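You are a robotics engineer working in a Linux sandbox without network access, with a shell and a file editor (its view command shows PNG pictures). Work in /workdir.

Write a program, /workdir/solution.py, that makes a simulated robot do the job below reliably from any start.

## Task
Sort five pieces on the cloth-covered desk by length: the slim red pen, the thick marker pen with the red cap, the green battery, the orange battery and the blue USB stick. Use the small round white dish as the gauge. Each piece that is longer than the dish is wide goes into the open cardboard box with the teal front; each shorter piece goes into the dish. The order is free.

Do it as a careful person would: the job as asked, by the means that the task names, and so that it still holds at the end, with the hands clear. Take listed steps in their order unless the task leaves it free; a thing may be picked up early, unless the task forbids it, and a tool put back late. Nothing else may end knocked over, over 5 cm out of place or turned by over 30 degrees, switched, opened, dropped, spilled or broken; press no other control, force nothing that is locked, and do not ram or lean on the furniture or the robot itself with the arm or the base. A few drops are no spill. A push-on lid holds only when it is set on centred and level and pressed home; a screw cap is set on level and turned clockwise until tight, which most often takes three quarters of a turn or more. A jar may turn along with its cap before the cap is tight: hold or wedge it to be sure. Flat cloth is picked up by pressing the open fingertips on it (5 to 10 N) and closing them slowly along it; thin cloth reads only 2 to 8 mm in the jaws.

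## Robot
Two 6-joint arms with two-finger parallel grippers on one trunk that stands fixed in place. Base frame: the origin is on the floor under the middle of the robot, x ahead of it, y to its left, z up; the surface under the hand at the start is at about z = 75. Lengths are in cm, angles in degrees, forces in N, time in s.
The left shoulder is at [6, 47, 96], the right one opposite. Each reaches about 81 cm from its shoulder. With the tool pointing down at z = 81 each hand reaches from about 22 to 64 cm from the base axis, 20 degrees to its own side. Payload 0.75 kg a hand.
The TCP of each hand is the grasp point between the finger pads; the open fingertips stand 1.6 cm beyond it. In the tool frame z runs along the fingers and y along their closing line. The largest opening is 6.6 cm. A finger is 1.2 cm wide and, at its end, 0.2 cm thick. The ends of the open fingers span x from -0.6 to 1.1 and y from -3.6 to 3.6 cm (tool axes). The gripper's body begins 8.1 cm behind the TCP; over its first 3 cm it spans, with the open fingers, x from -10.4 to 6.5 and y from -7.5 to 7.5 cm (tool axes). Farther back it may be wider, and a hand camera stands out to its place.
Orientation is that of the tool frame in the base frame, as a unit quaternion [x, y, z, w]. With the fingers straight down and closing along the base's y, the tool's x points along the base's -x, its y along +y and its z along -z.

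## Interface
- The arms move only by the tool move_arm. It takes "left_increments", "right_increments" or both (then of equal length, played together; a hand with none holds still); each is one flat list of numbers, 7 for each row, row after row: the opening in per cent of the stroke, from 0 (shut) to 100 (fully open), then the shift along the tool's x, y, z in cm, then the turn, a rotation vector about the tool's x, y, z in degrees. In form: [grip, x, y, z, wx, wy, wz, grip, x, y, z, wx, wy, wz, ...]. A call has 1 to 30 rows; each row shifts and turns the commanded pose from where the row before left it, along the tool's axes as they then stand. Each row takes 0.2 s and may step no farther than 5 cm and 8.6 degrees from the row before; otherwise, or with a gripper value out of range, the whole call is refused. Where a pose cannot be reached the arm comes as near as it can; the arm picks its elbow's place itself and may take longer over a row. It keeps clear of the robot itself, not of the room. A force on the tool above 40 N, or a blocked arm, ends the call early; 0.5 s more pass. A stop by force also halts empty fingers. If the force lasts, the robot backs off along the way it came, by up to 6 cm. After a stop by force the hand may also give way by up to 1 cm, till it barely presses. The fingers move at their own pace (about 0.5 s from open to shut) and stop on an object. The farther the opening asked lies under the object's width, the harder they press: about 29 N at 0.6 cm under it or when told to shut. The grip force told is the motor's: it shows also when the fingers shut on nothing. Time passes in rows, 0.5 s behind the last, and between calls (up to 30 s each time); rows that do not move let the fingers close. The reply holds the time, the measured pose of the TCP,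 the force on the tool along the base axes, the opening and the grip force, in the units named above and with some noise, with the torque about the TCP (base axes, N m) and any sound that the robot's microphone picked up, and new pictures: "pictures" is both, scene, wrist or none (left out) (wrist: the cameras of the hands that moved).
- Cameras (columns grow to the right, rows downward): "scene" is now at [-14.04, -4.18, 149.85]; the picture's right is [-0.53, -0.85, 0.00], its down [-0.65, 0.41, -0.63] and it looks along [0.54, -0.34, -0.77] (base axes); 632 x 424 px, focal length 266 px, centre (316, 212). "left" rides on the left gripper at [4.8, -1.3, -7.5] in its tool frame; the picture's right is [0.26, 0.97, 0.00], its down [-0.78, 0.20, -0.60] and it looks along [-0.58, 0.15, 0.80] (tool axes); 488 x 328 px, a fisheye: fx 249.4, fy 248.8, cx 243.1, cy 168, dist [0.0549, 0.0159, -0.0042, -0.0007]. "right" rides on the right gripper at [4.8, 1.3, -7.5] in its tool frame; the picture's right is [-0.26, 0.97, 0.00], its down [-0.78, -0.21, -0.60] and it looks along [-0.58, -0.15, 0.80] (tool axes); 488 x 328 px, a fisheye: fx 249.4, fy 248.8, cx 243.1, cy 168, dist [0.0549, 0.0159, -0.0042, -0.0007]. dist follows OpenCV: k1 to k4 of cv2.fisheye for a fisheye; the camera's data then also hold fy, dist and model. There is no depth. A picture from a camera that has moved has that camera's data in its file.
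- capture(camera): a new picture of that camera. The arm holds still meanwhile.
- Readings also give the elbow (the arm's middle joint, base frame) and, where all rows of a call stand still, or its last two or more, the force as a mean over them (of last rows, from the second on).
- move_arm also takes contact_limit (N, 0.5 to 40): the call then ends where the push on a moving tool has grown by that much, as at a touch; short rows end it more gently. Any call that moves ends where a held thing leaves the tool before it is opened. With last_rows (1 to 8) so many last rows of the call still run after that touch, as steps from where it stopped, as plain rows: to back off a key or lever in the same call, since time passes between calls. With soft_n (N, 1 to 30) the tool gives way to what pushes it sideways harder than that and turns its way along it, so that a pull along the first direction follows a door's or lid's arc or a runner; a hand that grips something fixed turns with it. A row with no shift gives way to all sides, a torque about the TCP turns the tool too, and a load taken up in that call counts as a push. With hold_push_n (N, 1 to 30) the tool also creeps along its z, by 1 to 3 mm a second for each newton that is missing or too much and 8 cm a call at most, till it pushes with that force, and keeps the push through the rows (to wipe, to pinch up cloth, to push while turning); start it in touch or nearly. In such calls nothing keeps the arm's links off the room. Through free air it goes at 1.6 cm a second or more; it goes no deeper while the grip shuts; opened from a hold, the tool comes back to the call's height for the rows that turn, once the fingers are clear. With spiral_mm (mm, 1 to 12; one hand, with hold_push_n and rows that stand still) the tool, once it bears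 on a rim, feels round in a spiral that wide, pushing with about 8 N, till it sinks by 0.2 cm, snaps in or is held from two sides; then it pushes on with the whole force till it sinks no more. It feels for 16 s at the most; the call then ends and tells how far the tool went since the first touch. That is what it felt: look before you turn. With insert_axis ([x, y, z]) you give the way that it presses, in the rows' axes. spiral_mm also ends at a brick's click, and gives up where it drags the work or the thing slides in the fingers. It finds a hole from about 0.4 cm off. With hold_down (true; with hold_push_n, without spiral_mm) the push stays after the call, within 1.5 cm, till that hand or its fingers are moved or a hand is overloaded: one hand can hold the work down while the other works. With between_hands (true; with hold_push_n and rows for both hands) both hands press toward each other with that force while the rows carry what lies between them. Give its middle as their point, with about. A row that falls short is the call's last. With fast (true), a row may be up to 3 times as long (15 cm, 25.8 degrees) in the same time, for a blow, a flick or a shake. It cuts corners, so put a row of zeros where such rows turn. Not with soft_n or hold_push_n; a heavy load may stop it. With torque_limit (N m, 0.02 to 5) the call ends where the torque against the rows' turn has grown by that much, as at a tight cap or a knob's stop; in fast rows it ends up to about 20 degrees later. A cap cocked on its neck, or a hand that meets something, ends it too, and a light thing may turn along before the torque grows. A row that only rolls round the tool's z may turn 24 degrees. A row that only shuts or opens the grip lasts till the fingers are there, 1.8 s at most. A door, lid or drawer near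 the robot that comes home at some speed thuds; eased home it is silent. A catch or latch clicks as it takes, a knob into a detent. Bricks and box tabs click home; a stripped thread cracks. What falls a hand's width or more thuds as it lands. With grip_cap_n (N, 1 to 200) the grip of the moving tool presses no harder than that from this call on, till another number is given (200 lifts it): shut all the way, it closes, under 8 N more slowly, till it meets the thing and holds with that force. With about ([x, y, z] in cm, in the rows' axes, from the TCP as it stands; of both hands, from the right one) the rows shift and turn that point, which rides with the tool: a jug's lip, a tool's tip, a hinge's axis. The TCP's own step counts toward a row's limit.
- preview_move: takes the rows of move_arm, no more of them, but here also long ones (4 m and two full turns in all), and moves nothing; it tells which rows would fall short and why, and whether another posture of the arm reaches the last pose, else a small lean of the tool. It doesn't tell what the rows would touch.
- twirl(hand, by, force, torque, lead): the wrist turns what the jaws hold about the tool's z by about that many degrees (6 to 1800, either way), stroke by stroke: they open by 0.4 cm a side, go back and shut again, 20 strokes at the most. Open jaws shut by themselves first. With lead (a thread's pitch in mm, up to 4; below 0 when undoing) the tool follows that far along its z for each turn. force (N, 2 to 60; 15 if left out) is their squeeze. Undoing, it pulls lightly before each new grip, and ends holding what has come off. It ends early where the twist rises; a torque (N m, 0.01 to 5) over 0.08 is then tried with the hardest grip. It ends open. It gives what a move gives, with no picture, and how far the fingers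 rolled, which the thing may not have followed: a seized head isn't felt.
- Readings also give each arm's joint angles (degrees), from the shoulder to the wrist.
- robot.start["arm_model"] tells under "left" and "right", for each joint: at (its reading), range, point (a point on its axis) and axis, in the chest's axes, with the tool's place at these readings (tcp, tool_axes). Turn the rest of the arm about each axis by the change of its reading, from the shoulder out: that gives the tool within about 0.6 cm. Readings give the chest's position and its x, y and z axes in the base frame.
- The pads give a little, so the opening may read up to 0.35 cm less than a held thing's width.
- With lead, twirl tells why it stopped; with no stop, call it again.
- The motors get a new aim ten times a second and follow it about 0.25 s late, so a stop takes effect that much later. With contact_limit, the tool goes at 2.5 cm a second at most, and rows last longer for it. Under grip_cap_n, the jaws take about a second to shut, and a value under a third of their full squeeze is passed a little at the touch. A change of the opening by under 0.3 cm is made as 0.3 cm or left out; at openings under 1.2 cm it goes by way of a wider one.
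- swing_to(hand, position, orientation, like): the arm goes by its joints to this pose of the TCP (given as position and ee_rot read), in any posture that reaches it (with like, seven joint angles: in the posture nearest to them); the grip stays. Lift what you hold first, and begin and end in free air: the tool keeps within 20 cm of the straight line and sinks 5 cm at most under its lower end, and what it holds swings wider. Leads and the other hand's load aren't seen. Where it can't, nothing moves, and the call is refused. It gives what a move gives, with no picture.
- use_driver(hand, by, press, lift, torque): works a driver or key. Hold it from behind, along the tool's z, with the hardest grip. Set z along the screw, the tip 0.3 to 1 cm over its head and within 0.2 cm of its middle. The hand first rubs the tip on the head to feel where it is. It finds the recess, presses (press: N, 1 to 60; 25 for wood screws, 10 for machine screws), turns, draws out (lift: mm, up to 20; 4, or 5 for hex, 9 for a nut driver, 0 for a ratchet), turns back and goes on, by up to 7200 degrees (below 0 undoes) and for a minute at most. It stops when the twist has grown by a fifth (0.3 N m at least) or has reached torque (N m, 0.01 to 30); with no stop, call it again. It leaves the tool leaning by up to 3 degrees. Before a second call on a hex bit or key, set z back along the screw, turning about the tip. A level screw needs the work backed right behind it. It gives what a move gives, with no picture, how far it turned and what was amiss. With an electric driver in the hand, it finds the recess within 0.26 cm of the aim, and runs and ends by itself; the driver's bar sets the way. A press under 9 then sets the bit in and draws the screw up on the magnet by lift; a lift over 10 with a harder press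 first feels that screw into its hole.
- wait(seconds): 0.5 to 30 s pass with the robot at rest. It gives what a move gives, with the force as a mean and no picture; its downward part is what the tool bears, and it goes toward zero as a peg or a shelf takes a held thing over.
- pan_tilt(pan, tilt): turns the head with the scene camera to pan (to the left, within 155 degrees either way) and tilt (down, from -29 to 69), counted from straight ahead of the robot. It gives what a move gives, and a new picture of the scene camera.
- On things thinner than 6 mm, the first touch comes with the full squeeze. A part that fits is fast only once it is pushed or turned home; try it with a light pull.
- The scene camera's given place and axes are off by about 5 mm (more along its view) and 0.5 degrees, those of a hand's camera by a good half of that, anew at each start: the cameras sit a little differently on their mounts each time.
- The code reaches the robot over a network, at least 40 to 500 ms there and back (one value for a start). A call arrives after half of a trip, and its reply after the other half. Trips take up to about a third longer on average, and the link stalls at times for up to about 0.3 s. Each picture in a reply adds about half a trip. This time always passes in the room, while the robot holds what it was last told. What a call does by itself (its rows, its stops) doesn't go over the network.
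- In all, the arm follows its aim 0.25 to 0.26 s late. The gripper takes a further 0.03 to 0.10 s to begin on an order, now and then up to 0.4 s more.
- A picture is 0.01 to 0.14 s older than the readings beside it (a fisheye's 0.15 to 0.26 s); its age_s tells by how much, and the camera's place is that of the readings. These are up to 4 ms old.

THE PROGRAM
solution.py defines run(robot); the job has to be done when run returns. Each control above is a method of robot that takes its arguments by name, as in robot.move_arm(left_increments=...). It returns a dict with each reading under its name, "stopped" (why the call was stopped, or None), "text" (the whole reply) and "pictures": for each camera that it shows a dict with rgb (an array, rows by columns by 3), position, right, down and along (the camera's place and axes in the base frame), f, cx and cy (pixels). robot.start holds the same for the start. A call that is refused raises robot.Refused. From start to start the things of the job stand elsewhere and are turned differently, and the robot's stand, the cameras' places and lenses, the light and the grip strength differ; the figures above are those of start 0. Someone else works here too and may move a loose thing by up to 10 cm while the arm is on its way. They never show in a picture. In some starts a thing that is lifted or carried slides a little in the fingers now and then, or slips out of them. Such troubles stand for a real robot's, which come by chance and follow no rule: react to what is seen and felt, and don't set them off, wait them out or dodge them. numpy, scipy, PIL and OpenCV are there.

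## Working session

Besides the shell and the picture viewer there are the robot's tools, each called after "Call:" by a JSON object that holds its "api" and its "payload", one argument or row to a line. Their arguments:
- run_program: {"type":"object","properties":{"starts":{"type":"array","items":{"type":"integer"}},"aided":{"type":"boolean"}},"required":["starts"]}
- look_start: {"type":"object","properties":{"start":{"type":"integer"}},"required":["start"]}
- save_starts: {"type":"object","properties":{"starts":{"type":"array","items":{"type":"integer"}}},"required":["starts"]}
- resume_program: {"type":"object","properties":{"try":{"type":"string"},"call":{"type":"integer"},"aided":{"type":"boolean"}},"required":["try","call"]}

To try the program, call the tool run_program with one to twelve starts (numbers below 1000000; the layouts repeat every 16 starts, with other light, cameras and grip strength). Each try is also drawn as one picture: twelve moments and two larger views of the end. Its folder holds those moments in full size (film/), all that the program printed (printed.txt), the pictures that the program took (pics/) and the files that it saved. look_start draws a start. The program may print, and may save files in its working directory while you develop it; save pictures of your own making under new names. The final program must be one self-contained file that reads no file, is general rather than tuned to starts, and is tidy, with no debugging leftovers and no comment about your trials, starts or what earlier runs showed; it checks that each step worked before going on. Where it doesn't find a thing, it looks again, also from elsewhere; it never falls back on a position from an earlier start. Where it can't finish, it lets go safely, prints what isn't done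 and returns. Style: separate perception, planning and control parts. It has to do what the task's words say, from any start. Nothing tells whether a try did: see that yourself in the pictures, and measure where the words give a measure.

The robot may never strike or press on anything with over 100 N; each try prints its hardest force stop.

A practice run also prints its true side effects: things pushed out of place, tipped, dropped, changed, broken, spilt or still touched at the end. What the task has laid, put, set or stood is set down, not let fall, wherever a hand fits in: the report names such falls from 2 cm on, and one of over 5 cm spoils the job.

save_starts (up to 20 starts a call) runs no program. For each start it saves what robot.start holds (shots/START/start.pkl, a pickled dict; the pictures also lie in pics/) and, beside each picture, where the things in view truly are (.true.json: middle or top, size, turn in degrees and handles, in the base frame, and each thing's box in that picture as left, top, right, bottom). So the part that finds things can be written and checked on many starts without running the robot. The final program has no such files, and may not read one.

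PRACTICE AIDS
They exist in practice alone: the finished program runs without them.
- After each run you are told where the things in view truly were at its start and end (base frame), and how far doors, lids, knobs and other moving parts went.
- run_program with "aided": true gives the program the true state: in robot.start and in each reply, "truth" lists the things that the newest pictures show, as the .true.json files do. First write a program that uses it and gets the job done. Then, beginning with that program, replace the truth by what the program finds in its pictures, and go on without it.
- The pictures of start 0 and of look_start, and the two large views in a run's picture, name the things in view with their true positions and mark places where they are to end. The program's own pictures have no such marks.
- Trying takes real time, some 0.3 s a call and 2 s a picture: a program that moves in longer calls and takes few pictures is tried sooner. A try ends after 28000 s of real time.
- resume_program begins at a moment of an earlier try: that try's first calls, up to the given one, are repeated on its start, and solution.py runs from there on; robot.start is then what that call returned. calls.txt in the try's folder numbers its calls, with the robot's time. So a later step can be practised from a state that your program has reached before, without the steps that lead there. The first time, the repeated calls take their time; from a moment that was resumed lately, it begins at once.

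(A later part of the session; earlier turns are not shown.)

View /workdir/v/a.png

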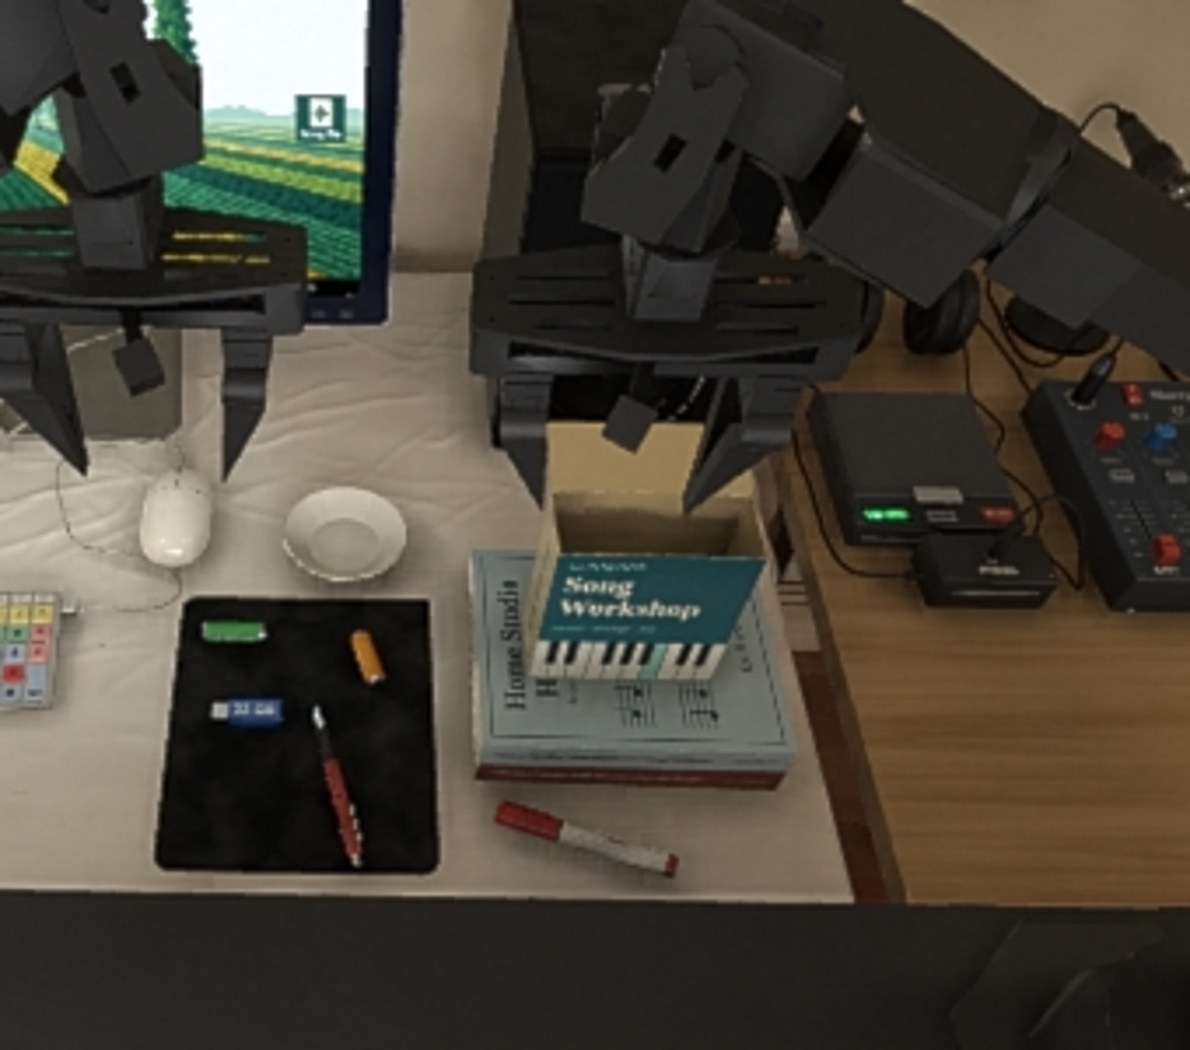

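View /workdir/v/b.png

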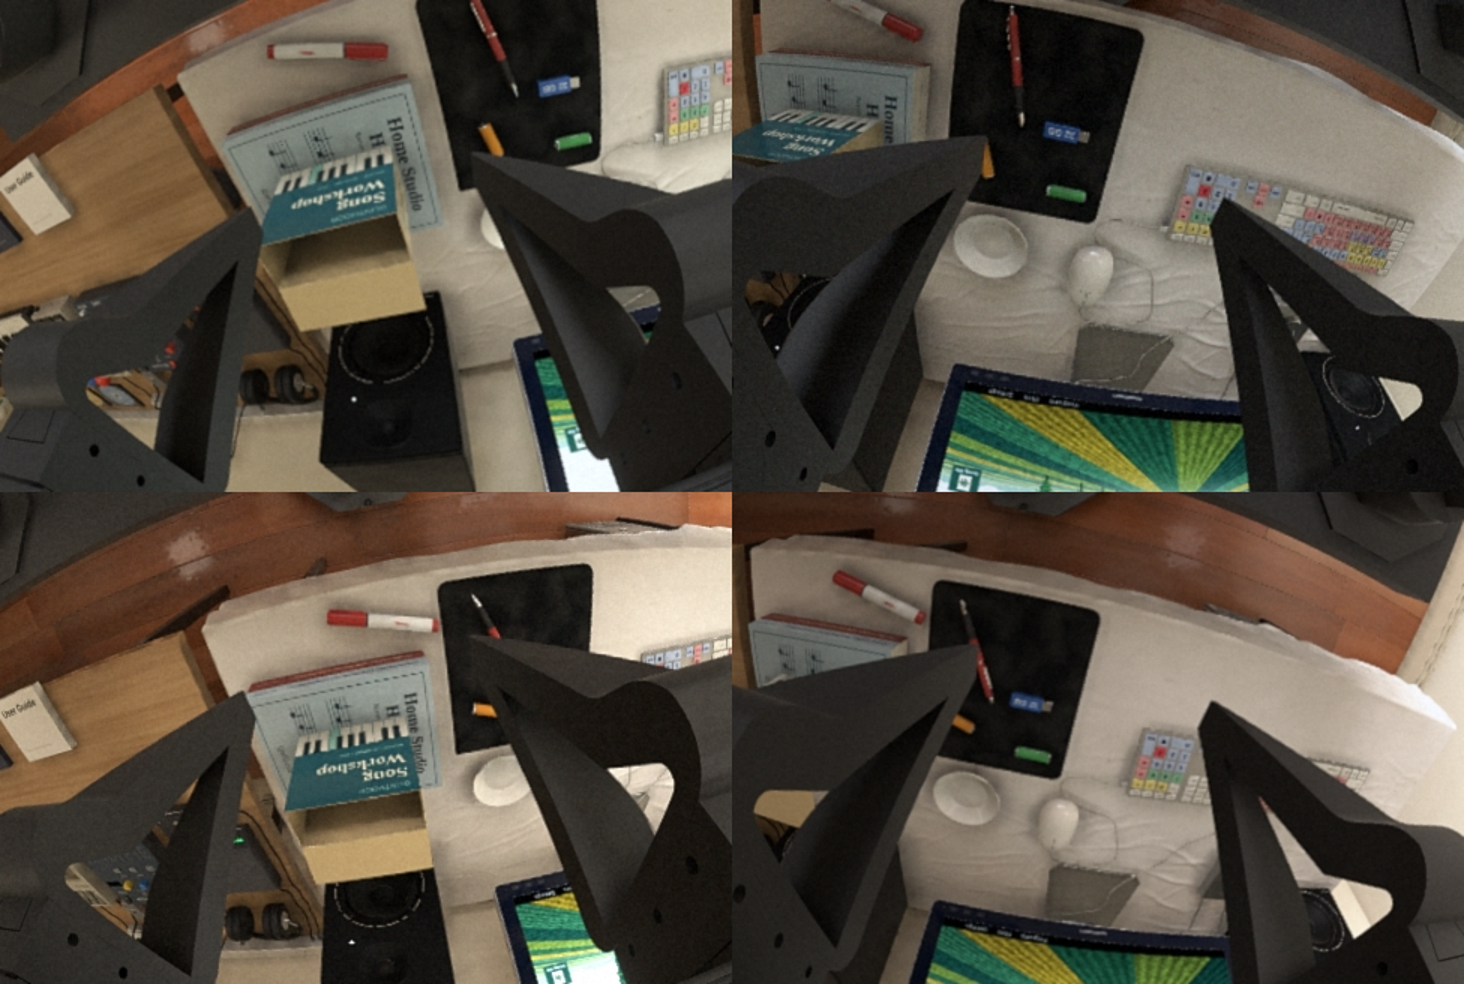

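```bash
mkdir -p /workdir/dev && cd /workdir && cat > dev/base.py <<'EOF'
import math, pickle, os, sys, time
import numpy as np
from scipy.spatial.transform import Rotation as Rot

def pose_of(r, h):
    return np.array(r[h+'_position'], float), Rot.from_quat(r[h+'_ee_rot']).as_matrix()

def tool_rot(yaw, tilt=0.0, roll=0.0):
    """fingers down, camera looking toward heading yaw, tilted toward the heading"""
    R0 = np.diag([-1.0, 1.0, -1.0])
    return Rot.from_euler('z', yaw, degrees=True).as_matrix() @ Rot.from_euler('x', roll, degrees=True).as_matrix() @ Rot.from_euler('y', -tilt, degrees=True).as_matrix() @ R0

class Dev:
    def __init__(s, robot):
        s.robot = robot; s.r = robot.start; s.log = [('start', robot.start)]
        s.cmd = {h: pose_of(s.r, h) for h in ('left', 'right')}
        s.grip = {'left': 100, 'right': 100}
    def rows(s, h, p, R, step=3.0, turn=7.0):
        p0, R0 = s.cmd[h]
        rv = Rot.from_matrix(R0.T @ R).as_rotvec()
        n = max(1, int(math.ceil(max(np.linalg.norm(p-p0)/step, np.degrees(np.linalg.norm(rv))/turn))))
        out = []
        Ra = R0
        for i in range(n):
            d = Ra.T @ ((p-p0)/n)
            out.append([s.grip[h], *d, *np.degrees(rv/n)])
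            Ra = Ra @ Rot.from_rotvec(rv/n).as_matrix()
        return out
    def move(s, h, p, R, tag='', pictures=None, hold=0, step=3.0, **kw):
        p = np.array(p, float)
        rows = s.rows(h, p, R, step) + [[s.grip[h], 0, 0, 0, 0, 0, 0]]*hold
        while rows:
            part, rows = rows[:30], rows[30:]
            a = {h+'_increments': [float(v) for r in part for v in r]}
            if pictures and not rows: a['pictures'] = pictures
            s.r = s.robot.move_arm(**a, **kw)
            if s.r['stopped']: break
        s.cmd[h] = (p, R)
        s.report(h, tag)
        return s.r
    def report(s, h, tag):
        p, R = s.cmd[h]
        pm, Rm = pose_of(s.r, h)
        print(tag, 't', s.r['time_s'], 'cmd', np.round(p, 2), 'err', np.round(pm-p, 2), np.round(np.degrees(Rot.from_matrix(Rm @ R.T).as_rotvec()), 1), 'F', s.r[h+'_ft_force'], 'w', s.r[h+'_width'], 'q', s.r[h+'_joint angles'], s.r['stopped'])
        s.log.append((tag, s.r))
    def call(s, name, tag, **kw):
        s.r = getattr(s.robot, name)(**kw)
        s.log.append((tag, s.r))
        return s.r
    def save(s):
        pickle.dump(s.log, open('log.pkl', 'wb'))
EOF
cat dev/base.py > solution.py && cat >> solution.py <<'EOF'

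def run(robot):
    print(os.getcwd(), os.listdir('.'), os.path.exists('/workdir/dev'), sys.version)
    d = Dev(robot)
    r = d.call('pan_tilt', 'head', pan=0, tilt=55)
    print(r['text']); print(list(r.keys()))
    r = d.call('capture', 'cap', camera='right'); print(list(r.keys())); print(r['text'])
    d.move('right', d.cmd['right'][0], d.cmd['right'][1], 'still')
    d.move('right', d.cmd['right'][0], d.cmd['right'][1], 'still')
    d.move('right', [28, -30, 110], tool_rot(0), 'a')
    print(d.r['text'])
    d.move('right', [28, -30, 110], tool_rot(0), 'still')
    d.move('right', [28, -30, 110], tool_rot(0), 'still', hold=4)
    d.move('left', [35, 12, 100], tool_rot(0), 'l1', pictures='both', hold=2)
    d.move('left', [35, 6, 90], tool_rot(0), 'l2', pictures='wrist', hold=2)
    d.move('left', [35, 6, 90], tool_rot(0), 'l2still', hold=2)
    d.move('left', [35, 6, 90], tool_rot(-45), 'l3', pictures='wrist', hold=2)
    d.move('left', [35, 6, 90], tool_rot(-90), 'l4', pictures='both', hold=2)
    d.move('left', [35, 6, 90], tool_rot(-45, 30), 'l5', pictures='both', hold=2)
    d.move('left', [35, 6, 84], tool_rot(-45, 0), 'l6', pictures='wrist', hold=2)
    d.move('left', [35, 6, 84], tool_rot(45, 0), 'l7', pictures='wrist', hold=2)
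    d.move('left', [35, 6, 90], tool_rot(90, 0), 'l8', pictures='both', hold=2)
    d.move('left', [30, 20, 105], tool_rot(0), 'l9', pictures='wrist', hold=2)
    d.save()
EOF
```

```text
(no output)
```

Call:
{"api": "run_program", "payload": {
  "starts": [12],
  "aided": true
}}

```text
start 12: the program ran to its end; ended at 37 s after 17 calls; force stops 0; side effects: none; picture: runs/002_start12/film.png
truly, at the start (base frame, cm): pen middle [30.5, 0.2, 75.8], turned 14.0 degrees; software box middle [40.7, -21.1, 86.8], turned -90.0 degrees; marker pen middle [26.2, -18.1, 75.9], turned 71.0 degrees; rechargeable battery middle [45.0, 9.0, 76.0], turned -90.0 degrees; trinket dish middle [55.0, 0.0, 76.2], turned -90.0 degrees; rechargeable battery middle [42.2, -2.1, 76.0], turned -163.0 degrees; usb stick middle [37.0, 7.5, 75.8], turned 0.0 degrees; software box lid middle [46.5, -21.2, 94.2], turned to 170.0 degrees (shut 0.0, open 170.0); handbook cover middle [41.1, -22.0, 79.9], turned to -0.0 degrees (shut 0.0, open 175.0); handbook middle [41.0, -22.0, 78.7], turned -91.0 degrees; mouse mat middle [36.3, 3.2, 75.1], turned -90.0 degrees; course book middle [41.0, -22.1, 76.2], turned -91.0 degrees; keypad enter key middle [39.5, 24.7, 75.9], slid to -0.0 (shut 0.0, open 0.2); keypad dot key middle [38.4, 26.5, 75.9], slid to -0.0 (shut 0.0, open 0.2); keypad plus key middle [42.3, 24.8, 76.2], slid to -0.0 (shut 0.0, open 0.2); keypad three key middle [40.3, 26.6, 76.0], slid to -0.0 (shut 0.0, open 0.2)
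truly, at the end (base frame, cm): pen middle [30.5, 0.2, 75.8], turned 14.0 degrees; software box middle [40.7, -21.1, 86.8], turned -90.0 degrees; marker pen middle [26.2, -18.1, 75.9], turned 71.0 degrees; rechargeable battery middle [45.0, 9.0, 76.0], turned -90.0 degrees; trinket dish middle [55.0, 0.0, 76.2], turned -90.0 degrees; rechargeable battery middle [42.2, -2.1, 76.0], turned -163.0 degrees; usb stick middle [37.0, 7.5, 75.8], turned 0.0 degrees; software box lid middle [46.5, -21.2, 94.2], turned to 170.0 degrees (shut 0.0, open 170.0); keypad enter key middle [39.5, 24.7, 75.9], slid to -0.0 (shut 0.0, open 0.2); keypad dot key middle [38.4, 26.5, 75.9], slid to -0.0 (shut 0.0, open 0.2); keypad three key middle [40.3, 26.6, 76.0], slid to -0.0 (shut 0.0, open 0.2); keypad plus key middle [42.3, 24.8, 76.2], slid to -0.0 (shut 0.0, open 0.2); keypad zero key middle [38.3, 29.3, 75.9], slid to -0.0 (shut 0.0, open 0.2); keypad two key middle [40.2, 28.5, 76.0], slid to -0.0 (shut 0.0, open 0.2); keypad six key middle [42.2, 26.7, 76.2], slid to -0.0 (shut 0.0, open 0.2); keypad minus key middle [44.2, 24.9, 76.4], slid to -0.0 (shut 0.0, open 0.2)
truly, parts that move: software box lid turns from 0 (shut) to 170 (open) degrees: 170 at the start, 170 to 170 on the way, 170 at the end; handbook cover turns from 0 (shut) to 175 (open) degrees: -0 at the start, -0 to -0 on the way, -0 at the end; keypad enter key slides from 0 (shut) to 2 (open) mm: -0 at the start, -0 to -0 on the way, -0 at the end; keypad dot key slides from 0 (shut) to 2 (open) mm: -0 at the start, -0 to -0 on the way, -0 at the end; keypad plus key slides from 0 (shut) to 2 (open) mm: -0 at the start, -0 to -0 on the way, -0 at the end; keypad three key slides from 0 (shut) to 2 (open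) mm: -0 at the start, -0 to -0 on the way, -0 at the end; keypad minus key slides from 0 (shut) to 2 (open) mm: -0 at the start, -0 to -0 on the way, -0 at the end; keypad six key slides from 0 (shut) to 2 (open) mm: -0 at the start, -0 to -0 on the way, -0 at the end
me_s: 5.8
left_position: [27.56, 9.04, 112.18]
left_ee_rot: [0.0, 1.0, 0.006, -0.002]
left_ft_force: [-1.4, 3.6, -3.6]
left_ft_torque: [-0.21, -0.14, 0.03]
left_width: 6.6
left_finger_force: 0.1
left_joint angles: [60.4, 19.4, 0.0, 51.5, -0.1, 109.9, 60.3]
left_elbow: [13.69, 33.4, 122.29]
right_position: [28.23, -29.9, 109.94]
right_ee_rot: [0.0, 1.0, -0.002, -0.004]
right_ft_force: [10.6, 8.6, 9.1]
right_ft_torque: [-0.28, 0.26, -0.02]
right_width: 6.6
right_finger_force: 0.1
right_joint angles: [37.4, -14.2, 0.0, 97.7, 0.2, 97.0, 37.4]
right_elbow: [4.72, -48.01, 126.5]
right joints allow a turn about the tool's z of: [130.0, -210.0]
chest position: [-0.01, 0.01, 96.01]
chest axes: [[1.0, 0.0, 0.0], [0.0, 1.0, 0.0], [0.0, 0.0, 1.0]]
head pan, tilt: [0.0, 55.1]
still t 6.8 cmd [ 28. -30. 110.] err [ 0.2  -0.01 -0.08] [-0.1  0.5 -0.1] F [10.4, 10.2, 9.6] w 6.6 q [37.2, -14.4, 0.0, 98.0, 0.3, 96.9, 37.3] None
still t 8.6 cmd [ 28. -30. 110.] err [ 0.19 -0.03 -0.1 ] [-0.1  0.5 -0.1] F [9.8, 9.1, 7.3] w 6.6 q [37.2, -14.4, 0.0, 98.1, 0.3, 96.9, 37.3] None
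l1 t 10.8 cmd [ 35.  12. 100.] err [ 0.32 -0.24  0.87] [-0.7 -0.5  0.1] F [2.4, -4.0, 7.5] w 6.6 q [50.2, 19.4, 0.0, 73.4, 0.0, 86.3, 50.3] None
l2 t 13.1 cmd [35.  6. 90.] err [0.12 0.2  0.16] [0.1 0.1 0.1] F [-10.3, 15.6, 0.0] w 6.6 q [54.5, 32.7, 0.0, 72.5, 0.0, 74.9, 54.5] None
l2still t 14.7 cmd [35.  6. 90.] err [0.14 0.16 0.18] [0.1 0.  0.1] F [-9.6, 13.7, 0.4] w 6.6 q [54.5, 32.8, 0.0, 72.4, 0.0, 74.9, 54.5] None
l3 t 17.3 cmd [35.  6. 90.] err [-0.06  0.07  0.09] [0.2 0.2 0.2] F [-10.3, 15.5, -3.0] w 6.6 q [54.7, 32.8, 0.0, 72.4, 0.1, 75.0, 9.8] None
l4 t 20.0 cmd [35.  6. 90.] err [-0.06 -0.04  0.11] [-0.1  0.1 -0. ] F [-5.2, 6.5, -1.3] w 6.6 q [54.8, 32.9, 0.0, 72.4, 0.1, 74.8, -35.3] None
l5 t 23.1 cmd [35.  6. 90.] err [ 0.07 -0.04 -1.  ] [0.9 0.7 0. ] F [10.5, -15.1, -2.7] w 6.6 q [57.0, 19.0, 0.0, 103.0, -11.8, 30.2, 20.7] None
l6 t 25.6 cmd [35.  6. 84.] err [-0.11  0.14  0.27] [-0.1 -0.1 -0.2] F [-12.4, 16.7, -0.1] w 6.6 q [54.7, 36.5, 0.0, 77.7, 0.1, 65.6, 9.4] None
l7 t 29.5 cmd [35.  6. 84.] err [-0.07  0.1   0.28] [-0.2 -0.1 -0.5] F [-4.9, 6.9, 2.6] w 6.6 q [54.7, 36.6, 0.0, 77.6, 0.1, 65.6, 99.1] None
l8 t 32.2 cmd [35.  6. 90.] err [-0.29  0.31 -1.78] [ 1.8  1.3 -0.4] F [-1.5, 2.7, -8.6] w 6.6 q [54.7, 34.7, 0.0, 73.0, 0.1, 74.5, 144.2] None
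l9 t 36.3 cmd [ 30.  20. 105.] err [ 0.45 -0.29 -0.47] [ 0.2  0.6 -0.1] F [8.6, -11.0, 1.8] w 6.6 q [48.0, 1.8, 0.0, 90.7, 0.3, 88.1, 47.9] None
```

```bash
cd /workdir && ls -R runs/002_start12 | head -80; head -c 3000 runs/002_start12/printed.txt | cut -c1-400 | head -70; cat runs/002_start12/calls.txt | cut -c1-200 | head
```

```text
runs/002_start12:
calls.txt
film
film.png
log.pkl
pics
printed.txt
solution.py

runs/002_start12/film:
00_0s.png
01_1s.png
02_7s.png
03_7s.png
04_11s.png
05_17s.png
06_20s.png
07_23s.png
08_29s.png
09_29s.png
10_32s.png
11_37s.png

runs/002_start12/pics:
000_left.json
000_left.png
000_right.json
000_right.png
000_scene.json
000_scene.png
001_scene.json
001_scene.png
002_right.json
002_right.png
009_left.json
009_left.png
009_scene.json
009_scene.png
010_left.json
010_left.png
012_left.json
012_left.png
014_left.json
014_left.png
014_scene.json
014_scene.png
015_left.json
015_left.png
015_scene.json
015_scene.png
016_left.json
016_left.png
017_left.json
017_left.png
019_left.json
019_left.png
019_scene.json
019_scene.png
020_left.json
020_left.png
/workdir/runs/002_start12 ['.link', 'solution.py', 'printed.txt', 'pics'] True 3.13.15 (main, Aug  5 2026, 12:25:43) [GCC 15.3.0]
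time_s: 1.2
left_position: [27.56, 9.04, 112.16]
left_ee_rot: [0.0, 1.0, 0.006, -0.002]
left_ft_force: [-3.1, 4.6, -4.7]
left_ft_torque: [-0.33, -0.16, 0.02]
left_width: 6.6
left_finger_force: 0.0
left_joint angles: [60.4, 19.4, 0.0, 51.5, -0.1, 109.8, 60.3]
left_elbow: [13.69, 33.4, 122.29]
right_position: [25.76, -13.25, 112.23]
right_ee_rot: [-0.001, 1.0, -0.004, -0.004]
right_ft_force: [-0.5, -1.6, -0.9]
right_ft_torque: [-0.06, -0.01, -0.03]
right_width: 6.6
right_finger_force: 0.1
right_joint angles: [59.6, 8.4, 0.0, 67.3, 0.1, 105.0, 59.5]
right_elbow: [11.18, -38.1, 124.79]
chest position: [-0.01, 0.01, 96.01]
chest axes: [[1.0, 0.0, 0.0], [0.0, 1.0, 0.0], [0.0, 0.0, 1.0]]
head pan, tilt: [0.0, 55.1]
['stopped', 'text', 'time_s', 'left_position', 'left_ee_rot', 'left_ft_force', 'left_ft_torque', 'left_width', 'left_finger_force', 'left_joint angles', 'left_elbow', 'right_position', 'right_ee_rot', 'right_ft_force', 'right_ft_torque', 'right_width', 'right_finger_force', 'right_joint angles', 'right_elbow', 'chest position', 'chest axes', 'head pan, tilt', 'truth', 'pictures']
['stopped', 'text', 'taken', 'truth', 'pictures']
taken
still t 2.7 cmd [ 25.76 -13.26 112.23] err [0.   0.01 0.  ] [0. 0. 0.] F [0.6, -0.2, -0.5] w 6.6 q [59.6, 8.4, 0.0, 67.3, 0.1, 105.0, 59.5] None
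still t 3.7 cmd [ 25.76 -13.26 112.23] err [0.   0.01 0.  ] [0. 0. 0.] F [-1.2, -0.6, -0.6] w 6.6 q [59.6, 8.4, 0.0, 67.3, 0.1, 105.0, 59.5] None
a t 5.8 cmd [ 28. -30. 110.] err [ 0.23  0.1  -0.06] [-0.2  0.5  0. ] F [10.6, 8.6, 9.1] w 6.6 q [37.4, -14.2, 0.0, 97.7, 0.2, 97.0, 37.4] None
time_s: 5.8
left_position: [27.56, 9.04, 112.18]
left_ee_rot: [0.0, 1.0, 0.006, -0.002]
left_ft_force: [-1.4, 3.6, -3.6]
left_ft_torque: [-0.21, -0.14, 0.03]
left_width: 6.6
left_finger_force: 0.1
left_joint angles: [60.4, 19.4, 0.0, 51.5, -0.1, 109.9, 60.3]
left_elbow: [13.69, 33.4, 122.29]
right_position: [28.23, -29.9, 109.94]
right_ee_rot: [0.0, 1.0, -0.002, -0.004]
right_ft_force: [10.6, 8.6, 9.1]
right_ft_torque: [-0.28, 0.26, -0.02]
right_width: 6.6
right_finger_force: 0.1
right_joint angles: [37.4, -14.2, 0.0, 97.7, 0.2, 97.0, 37.4]
right_elbow: [4.72, -48.01, 126.5]
right joints allow a turn about the tool's z of: [130.0, -210.0]
chest position: [-0.01, 0.01, 96.01]
chest axes: [[1.0, 0.0, 0.0], [0.0, 1.0, 0.0], [0.0, 0.0, 1.0]]
head pan, tilt: [0.0, 55.1]
still t 6.8 cmd [ 28. -30. 110.] err [ 0.2  -0.01 -0.08] [-0.1  0.5 -0.1] F [10.4, 10.2, 9.6] w 6.6 q [37.2, -14.4, 0.0, 98.0, 0.3, 96.9, 37.3] None
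still t 8.6 cmd [ 28. -30. 110.] err [ 0.19 -0.03 -0.1 ] [-0.1  0.5 -0.1] F [9.8, 9.1, 7.3] w 6.6 q [37.2, -14.4, 0.0, 98.1, 0.3, 96.9, 37.3] None
l1 t 10.8 cmd [ 35.  12. 100.] err [ 0.32 -0.24  0.87] [-0.7 -0.5  0.1] F [2.4, -4.0, 7.5] w 6.6 q [50.2, 19.4, 0.0, 73.4, 0.0, 86.3, 50.3] None
l2 t 13.1 cmd [35.  6. 90.] err [0.12 0.2  0.16] [0.1 0.1 0.1
1 1.2 s pan_tilt
2 1.6 s capture
3 2.7 s move_arm
4 3.7 s move_arm
5 5.8 s move_arm
6 6.8 s move_arm
7 8.6 s move_arm
8 10.8 s move_arm
9 13.1 s move_arm
10 14.7 s move_arm
```

View /workdir/runs/002_start12/film.png

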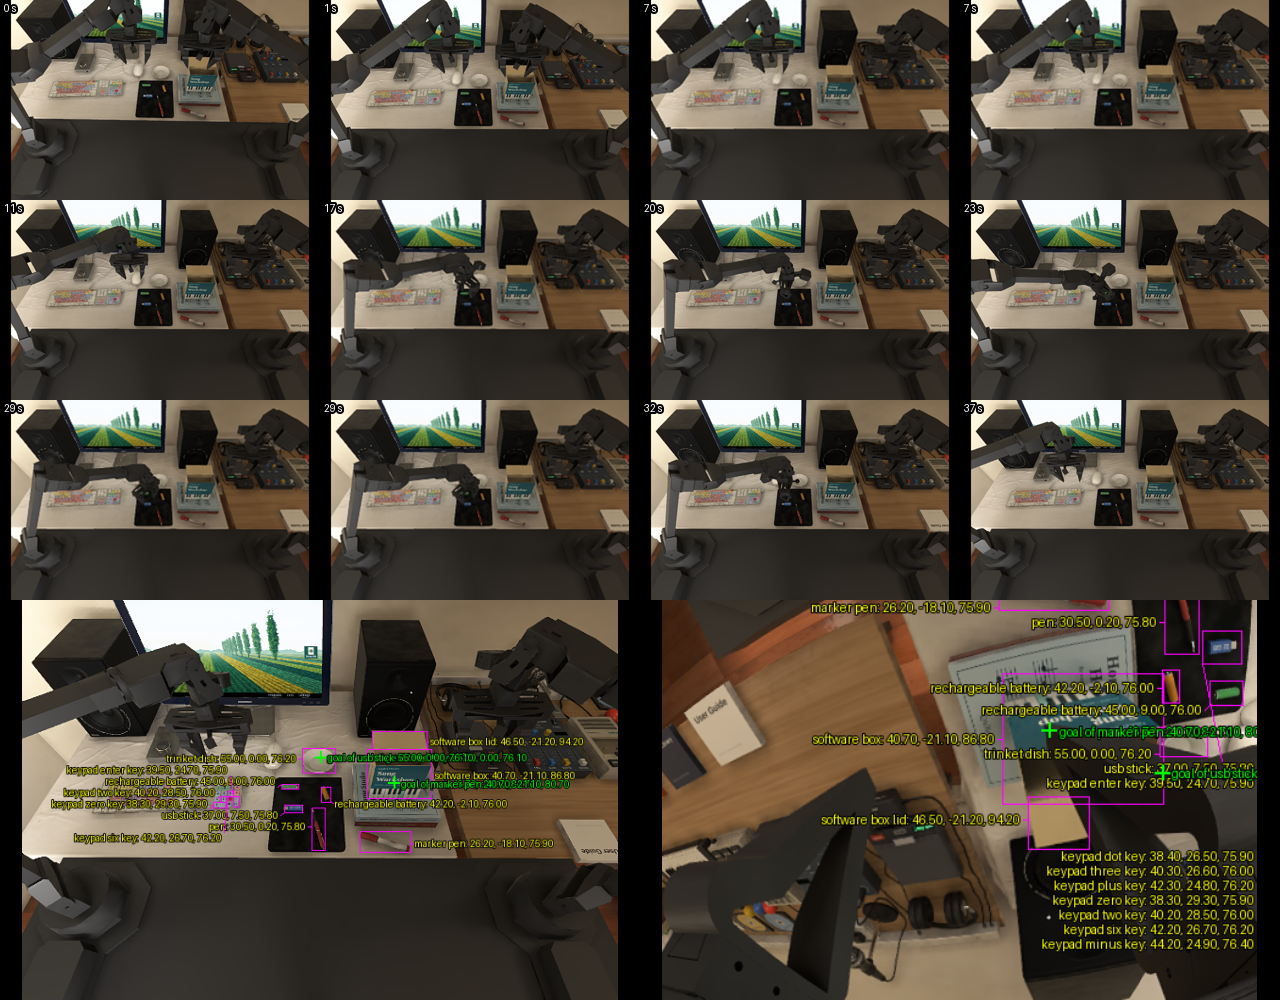

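```bash
cd /workdir && cat > dev/cam.py <<'EOF'
import numpy as np, cv2
def project(pic, P):
    P=np.atleast_2d(P).astype(float)
    R=np.array([pic['right'],pic['down'],pic['along']],float)
    c=(P-np.array(pic['position']))@R.T
    if 'dist' in pic:
        r=np.hypot(c[:,0],c[:,1]); th=np.arctan2(r,c[:,2]); k=pic['dist']
        td=th*(1+k[0]*th**2+k[1]*th**4+k[2]*th**6+k[3]*th**8)
        s=td/np.maximum(r,1e-9)
        return np.c_[pic['cx']+pic['f']*c[:,0]*s, pic['cy']+pic['fy']*c[:,1]*s]
    return np.c_[pic['cx']+pic['f']*c[:,0]/c[:,2], pic['cy']+pic['f']*c[:,1]/c[:,2]]
def outline(t):
    c=np.array(t['centre']); s=sorted(t['size'],reverse=True) if t['name']=='usb stick' else t['size']
    y=np.radians(t['yaw']+(90 if t['name']=='usb stick' else 0))
    a=np.array([np.cos(y),np.sin(y),0]); b=np.array([-np.sin(y),np.cos(y),0])
    if 'dish' in t['name']:
        w=np.linspace(0,2*np.pi,40); return np.c_[c[0]+5.5*np.cos(w),c[1]+5.5*np.sin(w),0*w+77.4]
    if t['name'] in('software box','mouse mat','handbook'): c=np.array([c[0],c[1],t['foot_top_z'][1]])
    K=[c+a*s[0]/2*i+b*s[1]/2*j for i,j in[(1,1),(1,-1),(-1,-1),(-1,1),(1,1)]]
    return np.concatenate([np.linspace(K[i],K[i+1],10) for i in range(4)])
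def draw(pic, truth, sc=1):
    im=cv2.resize(np.ascontiguousarray(pic['rgb']),None,fx=sc,fy=sc,interpolation=cv2.INTER_CUBIC)
    for t in truth:
        if 'size' not in t or t['name']=='course book': continue
        uv=project(pic,outline(t))
        cv2.polylines(im,[np.int32(((uv+.5)*sc-.5)*16)],False,(255,255,0),1,cv2.LINE_AA,4)
    return im
def montage(ims,n):
    h=max(i.shape[0] for i in ims); w=max(i.shape[1] for i in ims)
    rows=(len(ims)+n-1)//n
    M=np.zeros((h*rows,w*n,3),np.uint8)
    for k,i in enumerate(ims): M[(k//n)*h:(k//n)*h+i.shape[0],(k%n)*w:(k%n)*w+i.shape[1]]=i
    return M
def save(p,im): cv2.imwrite(p,im[...,::-1])
EOF
python3 -c "
import sys; sys.path.insert(0,'dev')
from cam import *
import pickle
L=pickle.load(open('runs/002_start12/log.pkl','rb'))
T=L[0][1]['truth']
print(T[0])
print(L[-1][1]['truth'][:3])
ims=[]
for tag,r in L:
    if 'left' in r.get('pictures',{}): ims.append(draw(r['pictures']['left'],T))
save('v/a.png',montage(ims[1:],3))
ims=[]
for tag,r in L[2:]:
    if 'scene' in r.get('pictures',{}): ims.append(draw(r['pictures']['scene'],T,3)[150:800,500:1250])
save('v/b.png',montage(ims,2))
"
```

```text
{'name': 'pen', 'centre': [30.5, 0.2, 75.8], 'size': [14.2, 1.2, 1.0], 'yaw': 14.0, 'tilt': 0, 'foot_top_z': [75.3, 76.3]}
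[{'name': 'pen', 'centre': [30.5, 0.2, 75.8], 'size': [14.2, 1.2, 1.0], 'yaw': 14.0, 'tilt': 0, 'foot_top_z': [75.3, 76.3]}, {'name': 'software box', 'centre': [40.7, -21.1, 86.8], 'size': [13.9, 5.8, 13.7], 'yaw': -90.0, 'tilt': 0, 'foot_top_z': [80.0, 93.7]}, {'name': 'marker pen', 'centre': [26.2, -18.1, 75.9], 'size': [13.5, 2.0, 1.8], 'yaw': 71.0, 'tilt': 0, 'foot_top_z': [75.0, 76.8]}]
```

View /workdir/v/a.png

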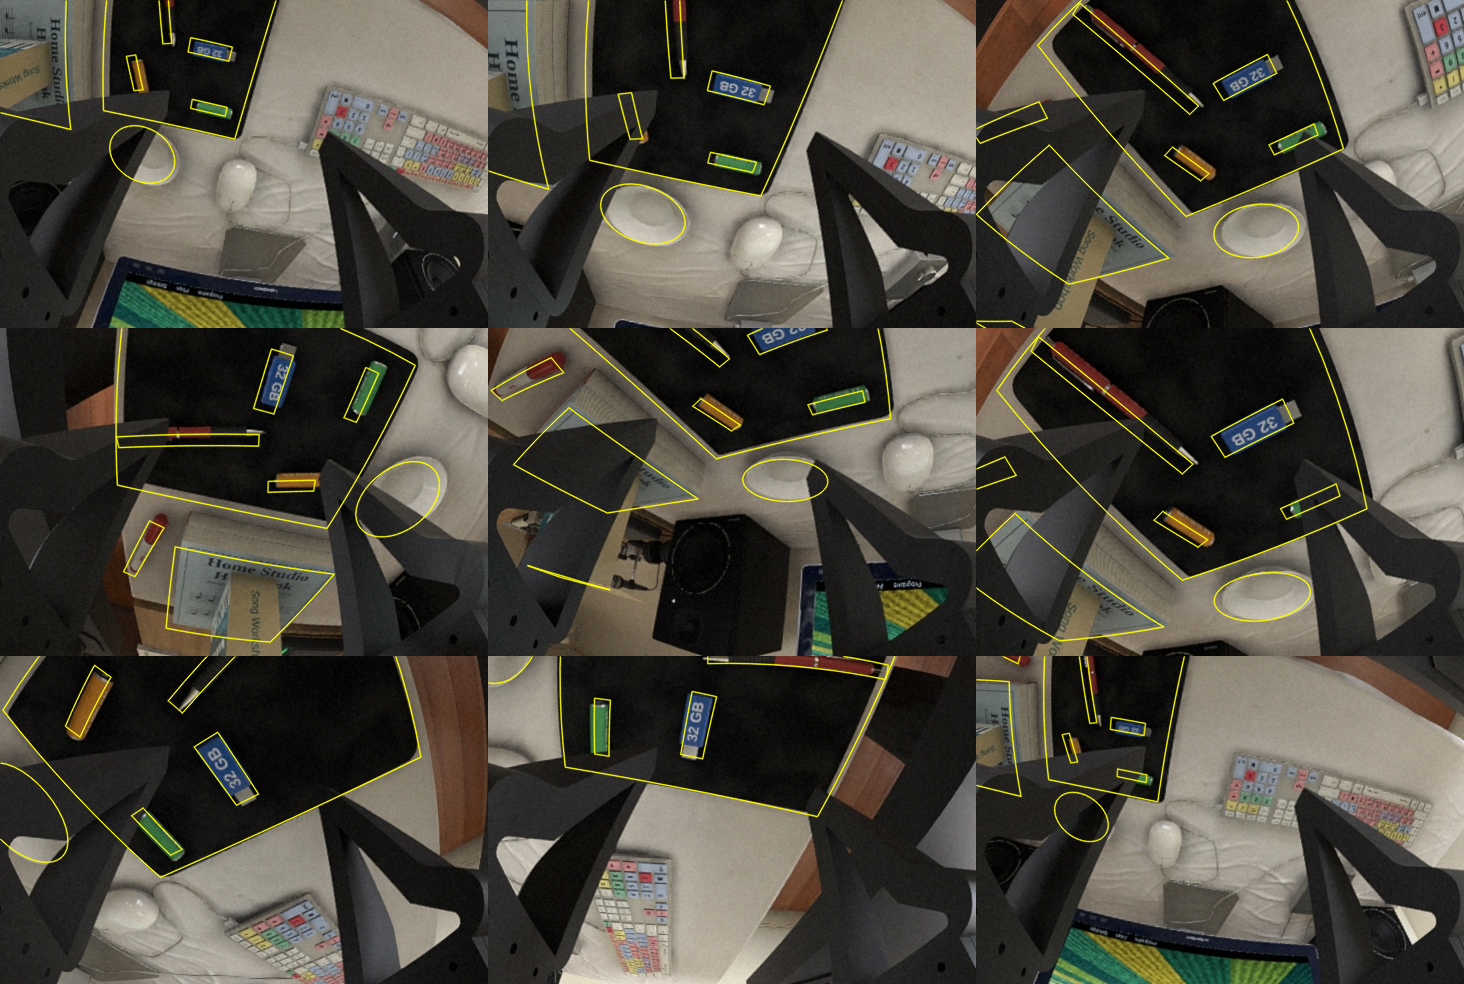

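View /workdir/v/b.png

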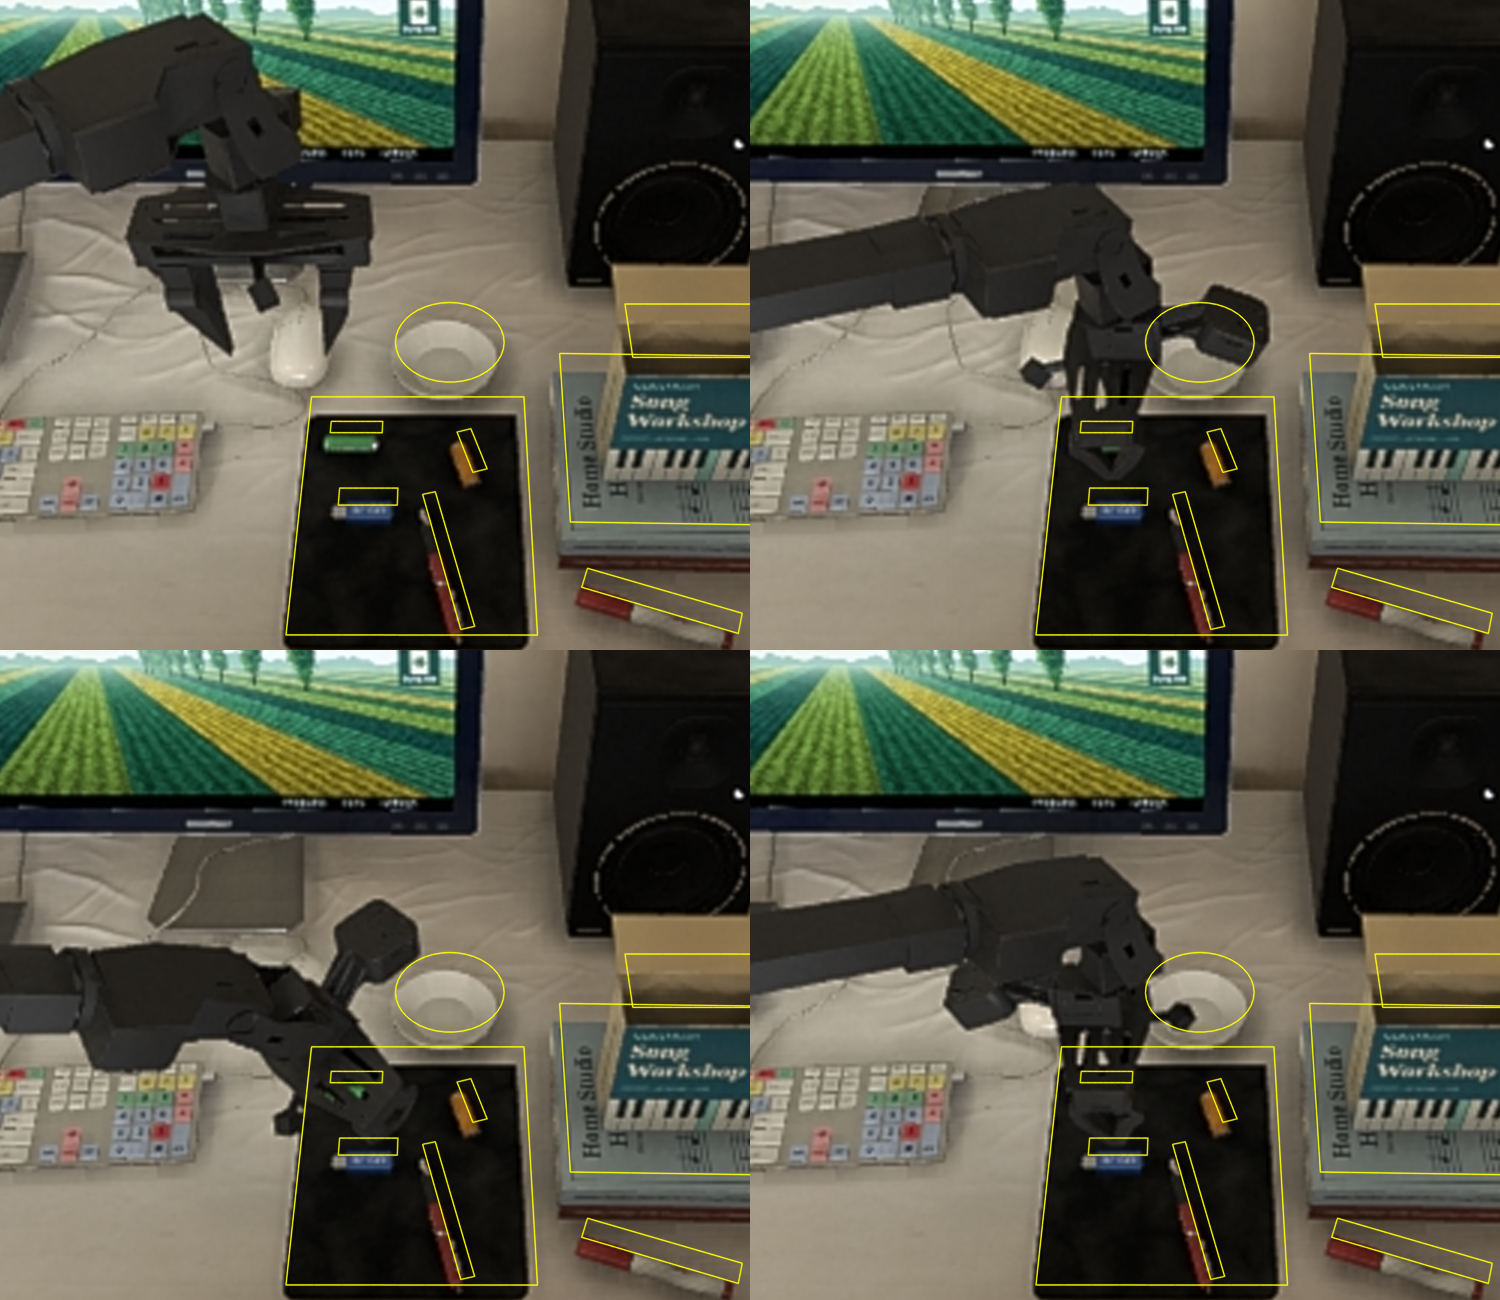

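```bash
cd /workdir && python3 -c "
import sys; sys.path.insert(0,'dev')
from cam import *
import pickle, json
ims=[]
for s in (15,0):
    st=pickle.load(open(f'shots/{s}/start.pkl','rb'))
    T=json.load(open(f'shots/{s}/pics/000_scene.true.json'))['things']
    p=st['pictures']['scene']
    u,v=project(p,[30,-8,76])[0].astype(int)
    ims.append(draw(p,T,3)[max(0,3*v-330):3*v+170,3*u-366:3*u+366])
    ims.append(cv2.resize(st['pictures']['right']['rgb'],None,fx=1.5,fy=1.5))
save('v/a.png',montage(ims,2))
# plate front edge
from numpy.linalg import norm
for s in range(16):
    st=pickle.load(open(f'shots/{s}/start.pkl','rb'))
    p=st['pictures']['scene']
    g=cv2.GaussianBlur(p['rgb'].astype(np.float32).sum(2),(0,0),0.7)
    out=[]
    for y in (25,30):
        xs=np.arange(10,26,0.05)
        uv=project(p,np.c_[xs,0*xs+y,0*xs+83.3]).astype(np.float32)
        v=cv2.remap(g,uv[None,:,0],uv[None,:,1],cv2.INTER_LINEAR)[0]
        d=np.abs(v-np.median(v[:40]))>40
        out.append(round(xs[d.argmax()],1))
    print(s,out)
"
```

```text
0 [np.float64(16.9), np.float64(16.8)]
1 [np.float64(17.6), np.float64(17.6)]
2 [np.float64(17.0), np.float64(17.0)]
3 [np.float64(17.8), np.float64(17.7)]
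4 [np.float64(17.5), np.float64(17.4)]
5 [np.float64(17.7), np.float64(17.6)]
6 [np.float64(17.3), np.float64(17.3)]
7 [np.float64(18.3), np.float64(18.2)]
8 [np.float64(18.2), np.float64(18.2)]
9 [np.float64(21.9), np.float64(21.9)]
10 [np.float64(17.1), np.float64(17.2)]
11 [np.float64(18.7), np.float64(18.6)]
12 [np.float64(16.2), np.float64(16.2)]
13 [np.float64(22.8), np.float64(19.0)]
14 [np.float64(17.4), np.float64(17.5)]
15 [np.float64(17.6), np.float64(17.6)]
```

View /workdir/v/a.png

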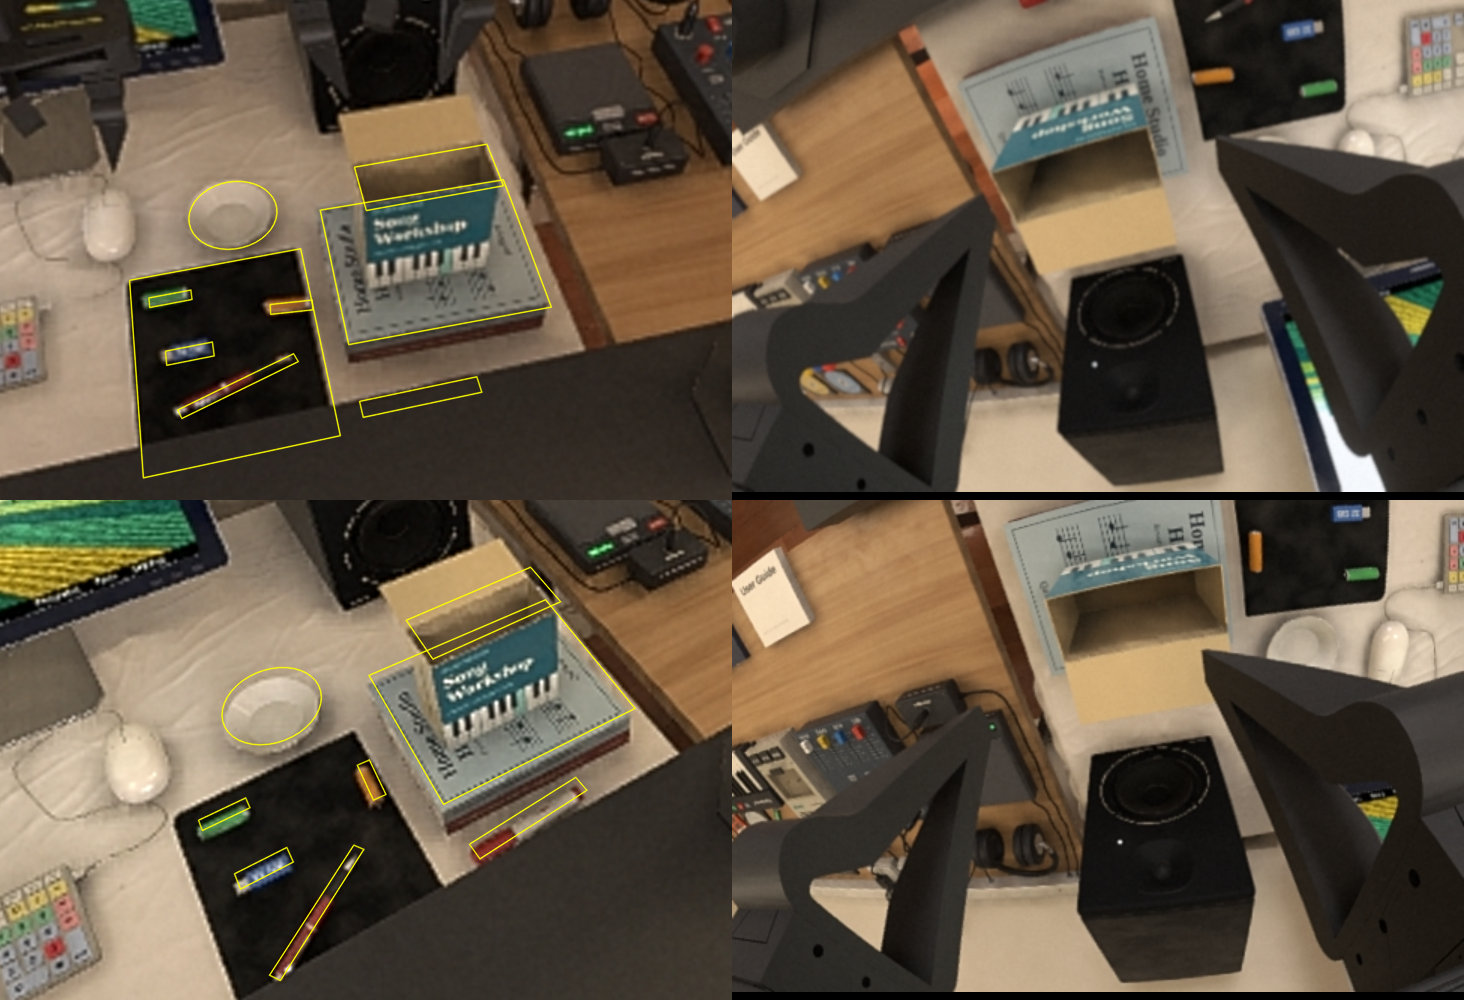

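```bash
cd /workdir && cat dev/base.py > solution.py && cat >> solution.py <<'EOF'

def frame(z, x):
    z = np.array(z, float); z /= np.linalg.norm(z)
    x = np.array(x, float); x -= z*(x@z); x /= np.linalg.norm(x)
    return np.c_[x, np.cross(z, x), z]

def run(robot):
    d = Dev(robot)
    r = d.call('pan_tilt', 'head', pan=0, tilt=55)
    d.move('left', [22, 20, 105], tool_rot(-90), 'p1', pictures='wrist', hold=2)
    d.move('left', [22, 10, 92], tool_rot(-90), 'p2', pictures='wrist', hold=2)
    d.move('left', [26, 8, 88], tool_rot(-90, 25), 'p3', pictures='wrist', hold=2)
    d.move('left', [26, 8, 105], tool_rot(-90, 0), 'p3b')
    d.move('right', [28, -17, 104], tool_rot(0), 'r0', hold=2)
    d.move('left', [28, 4, 105], tool_rot(-90, 50), 'p4', pictures='both', hold=2)
    d.move('right', [28, -17, 104], tool_rot(90), 'r1', hold=2, pictures='both')
    d.call('capture', 'side1', camera='left')
    d.grip['right'] = 0
    d.move('right', [28, -17, 104], tool_rot(90), 'r2', hold=4, pictures='both')
    d.call('capture', 'side2', camera='left')
    d.move('right', [28, -17, 104], tool_rot(0), 'r3', hold=4, pictures='both')
    d.call('capture', 'side3', camera='left')
    for g in (20, 35, 50, 70):
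        d.grip['right'] = g
        d.move('right', [28, -17, 104], tool_rot(0), 'g%d' % g, hold=4, pictures='wrist')
    d.save()
EOF
```

```text
(no output)
```

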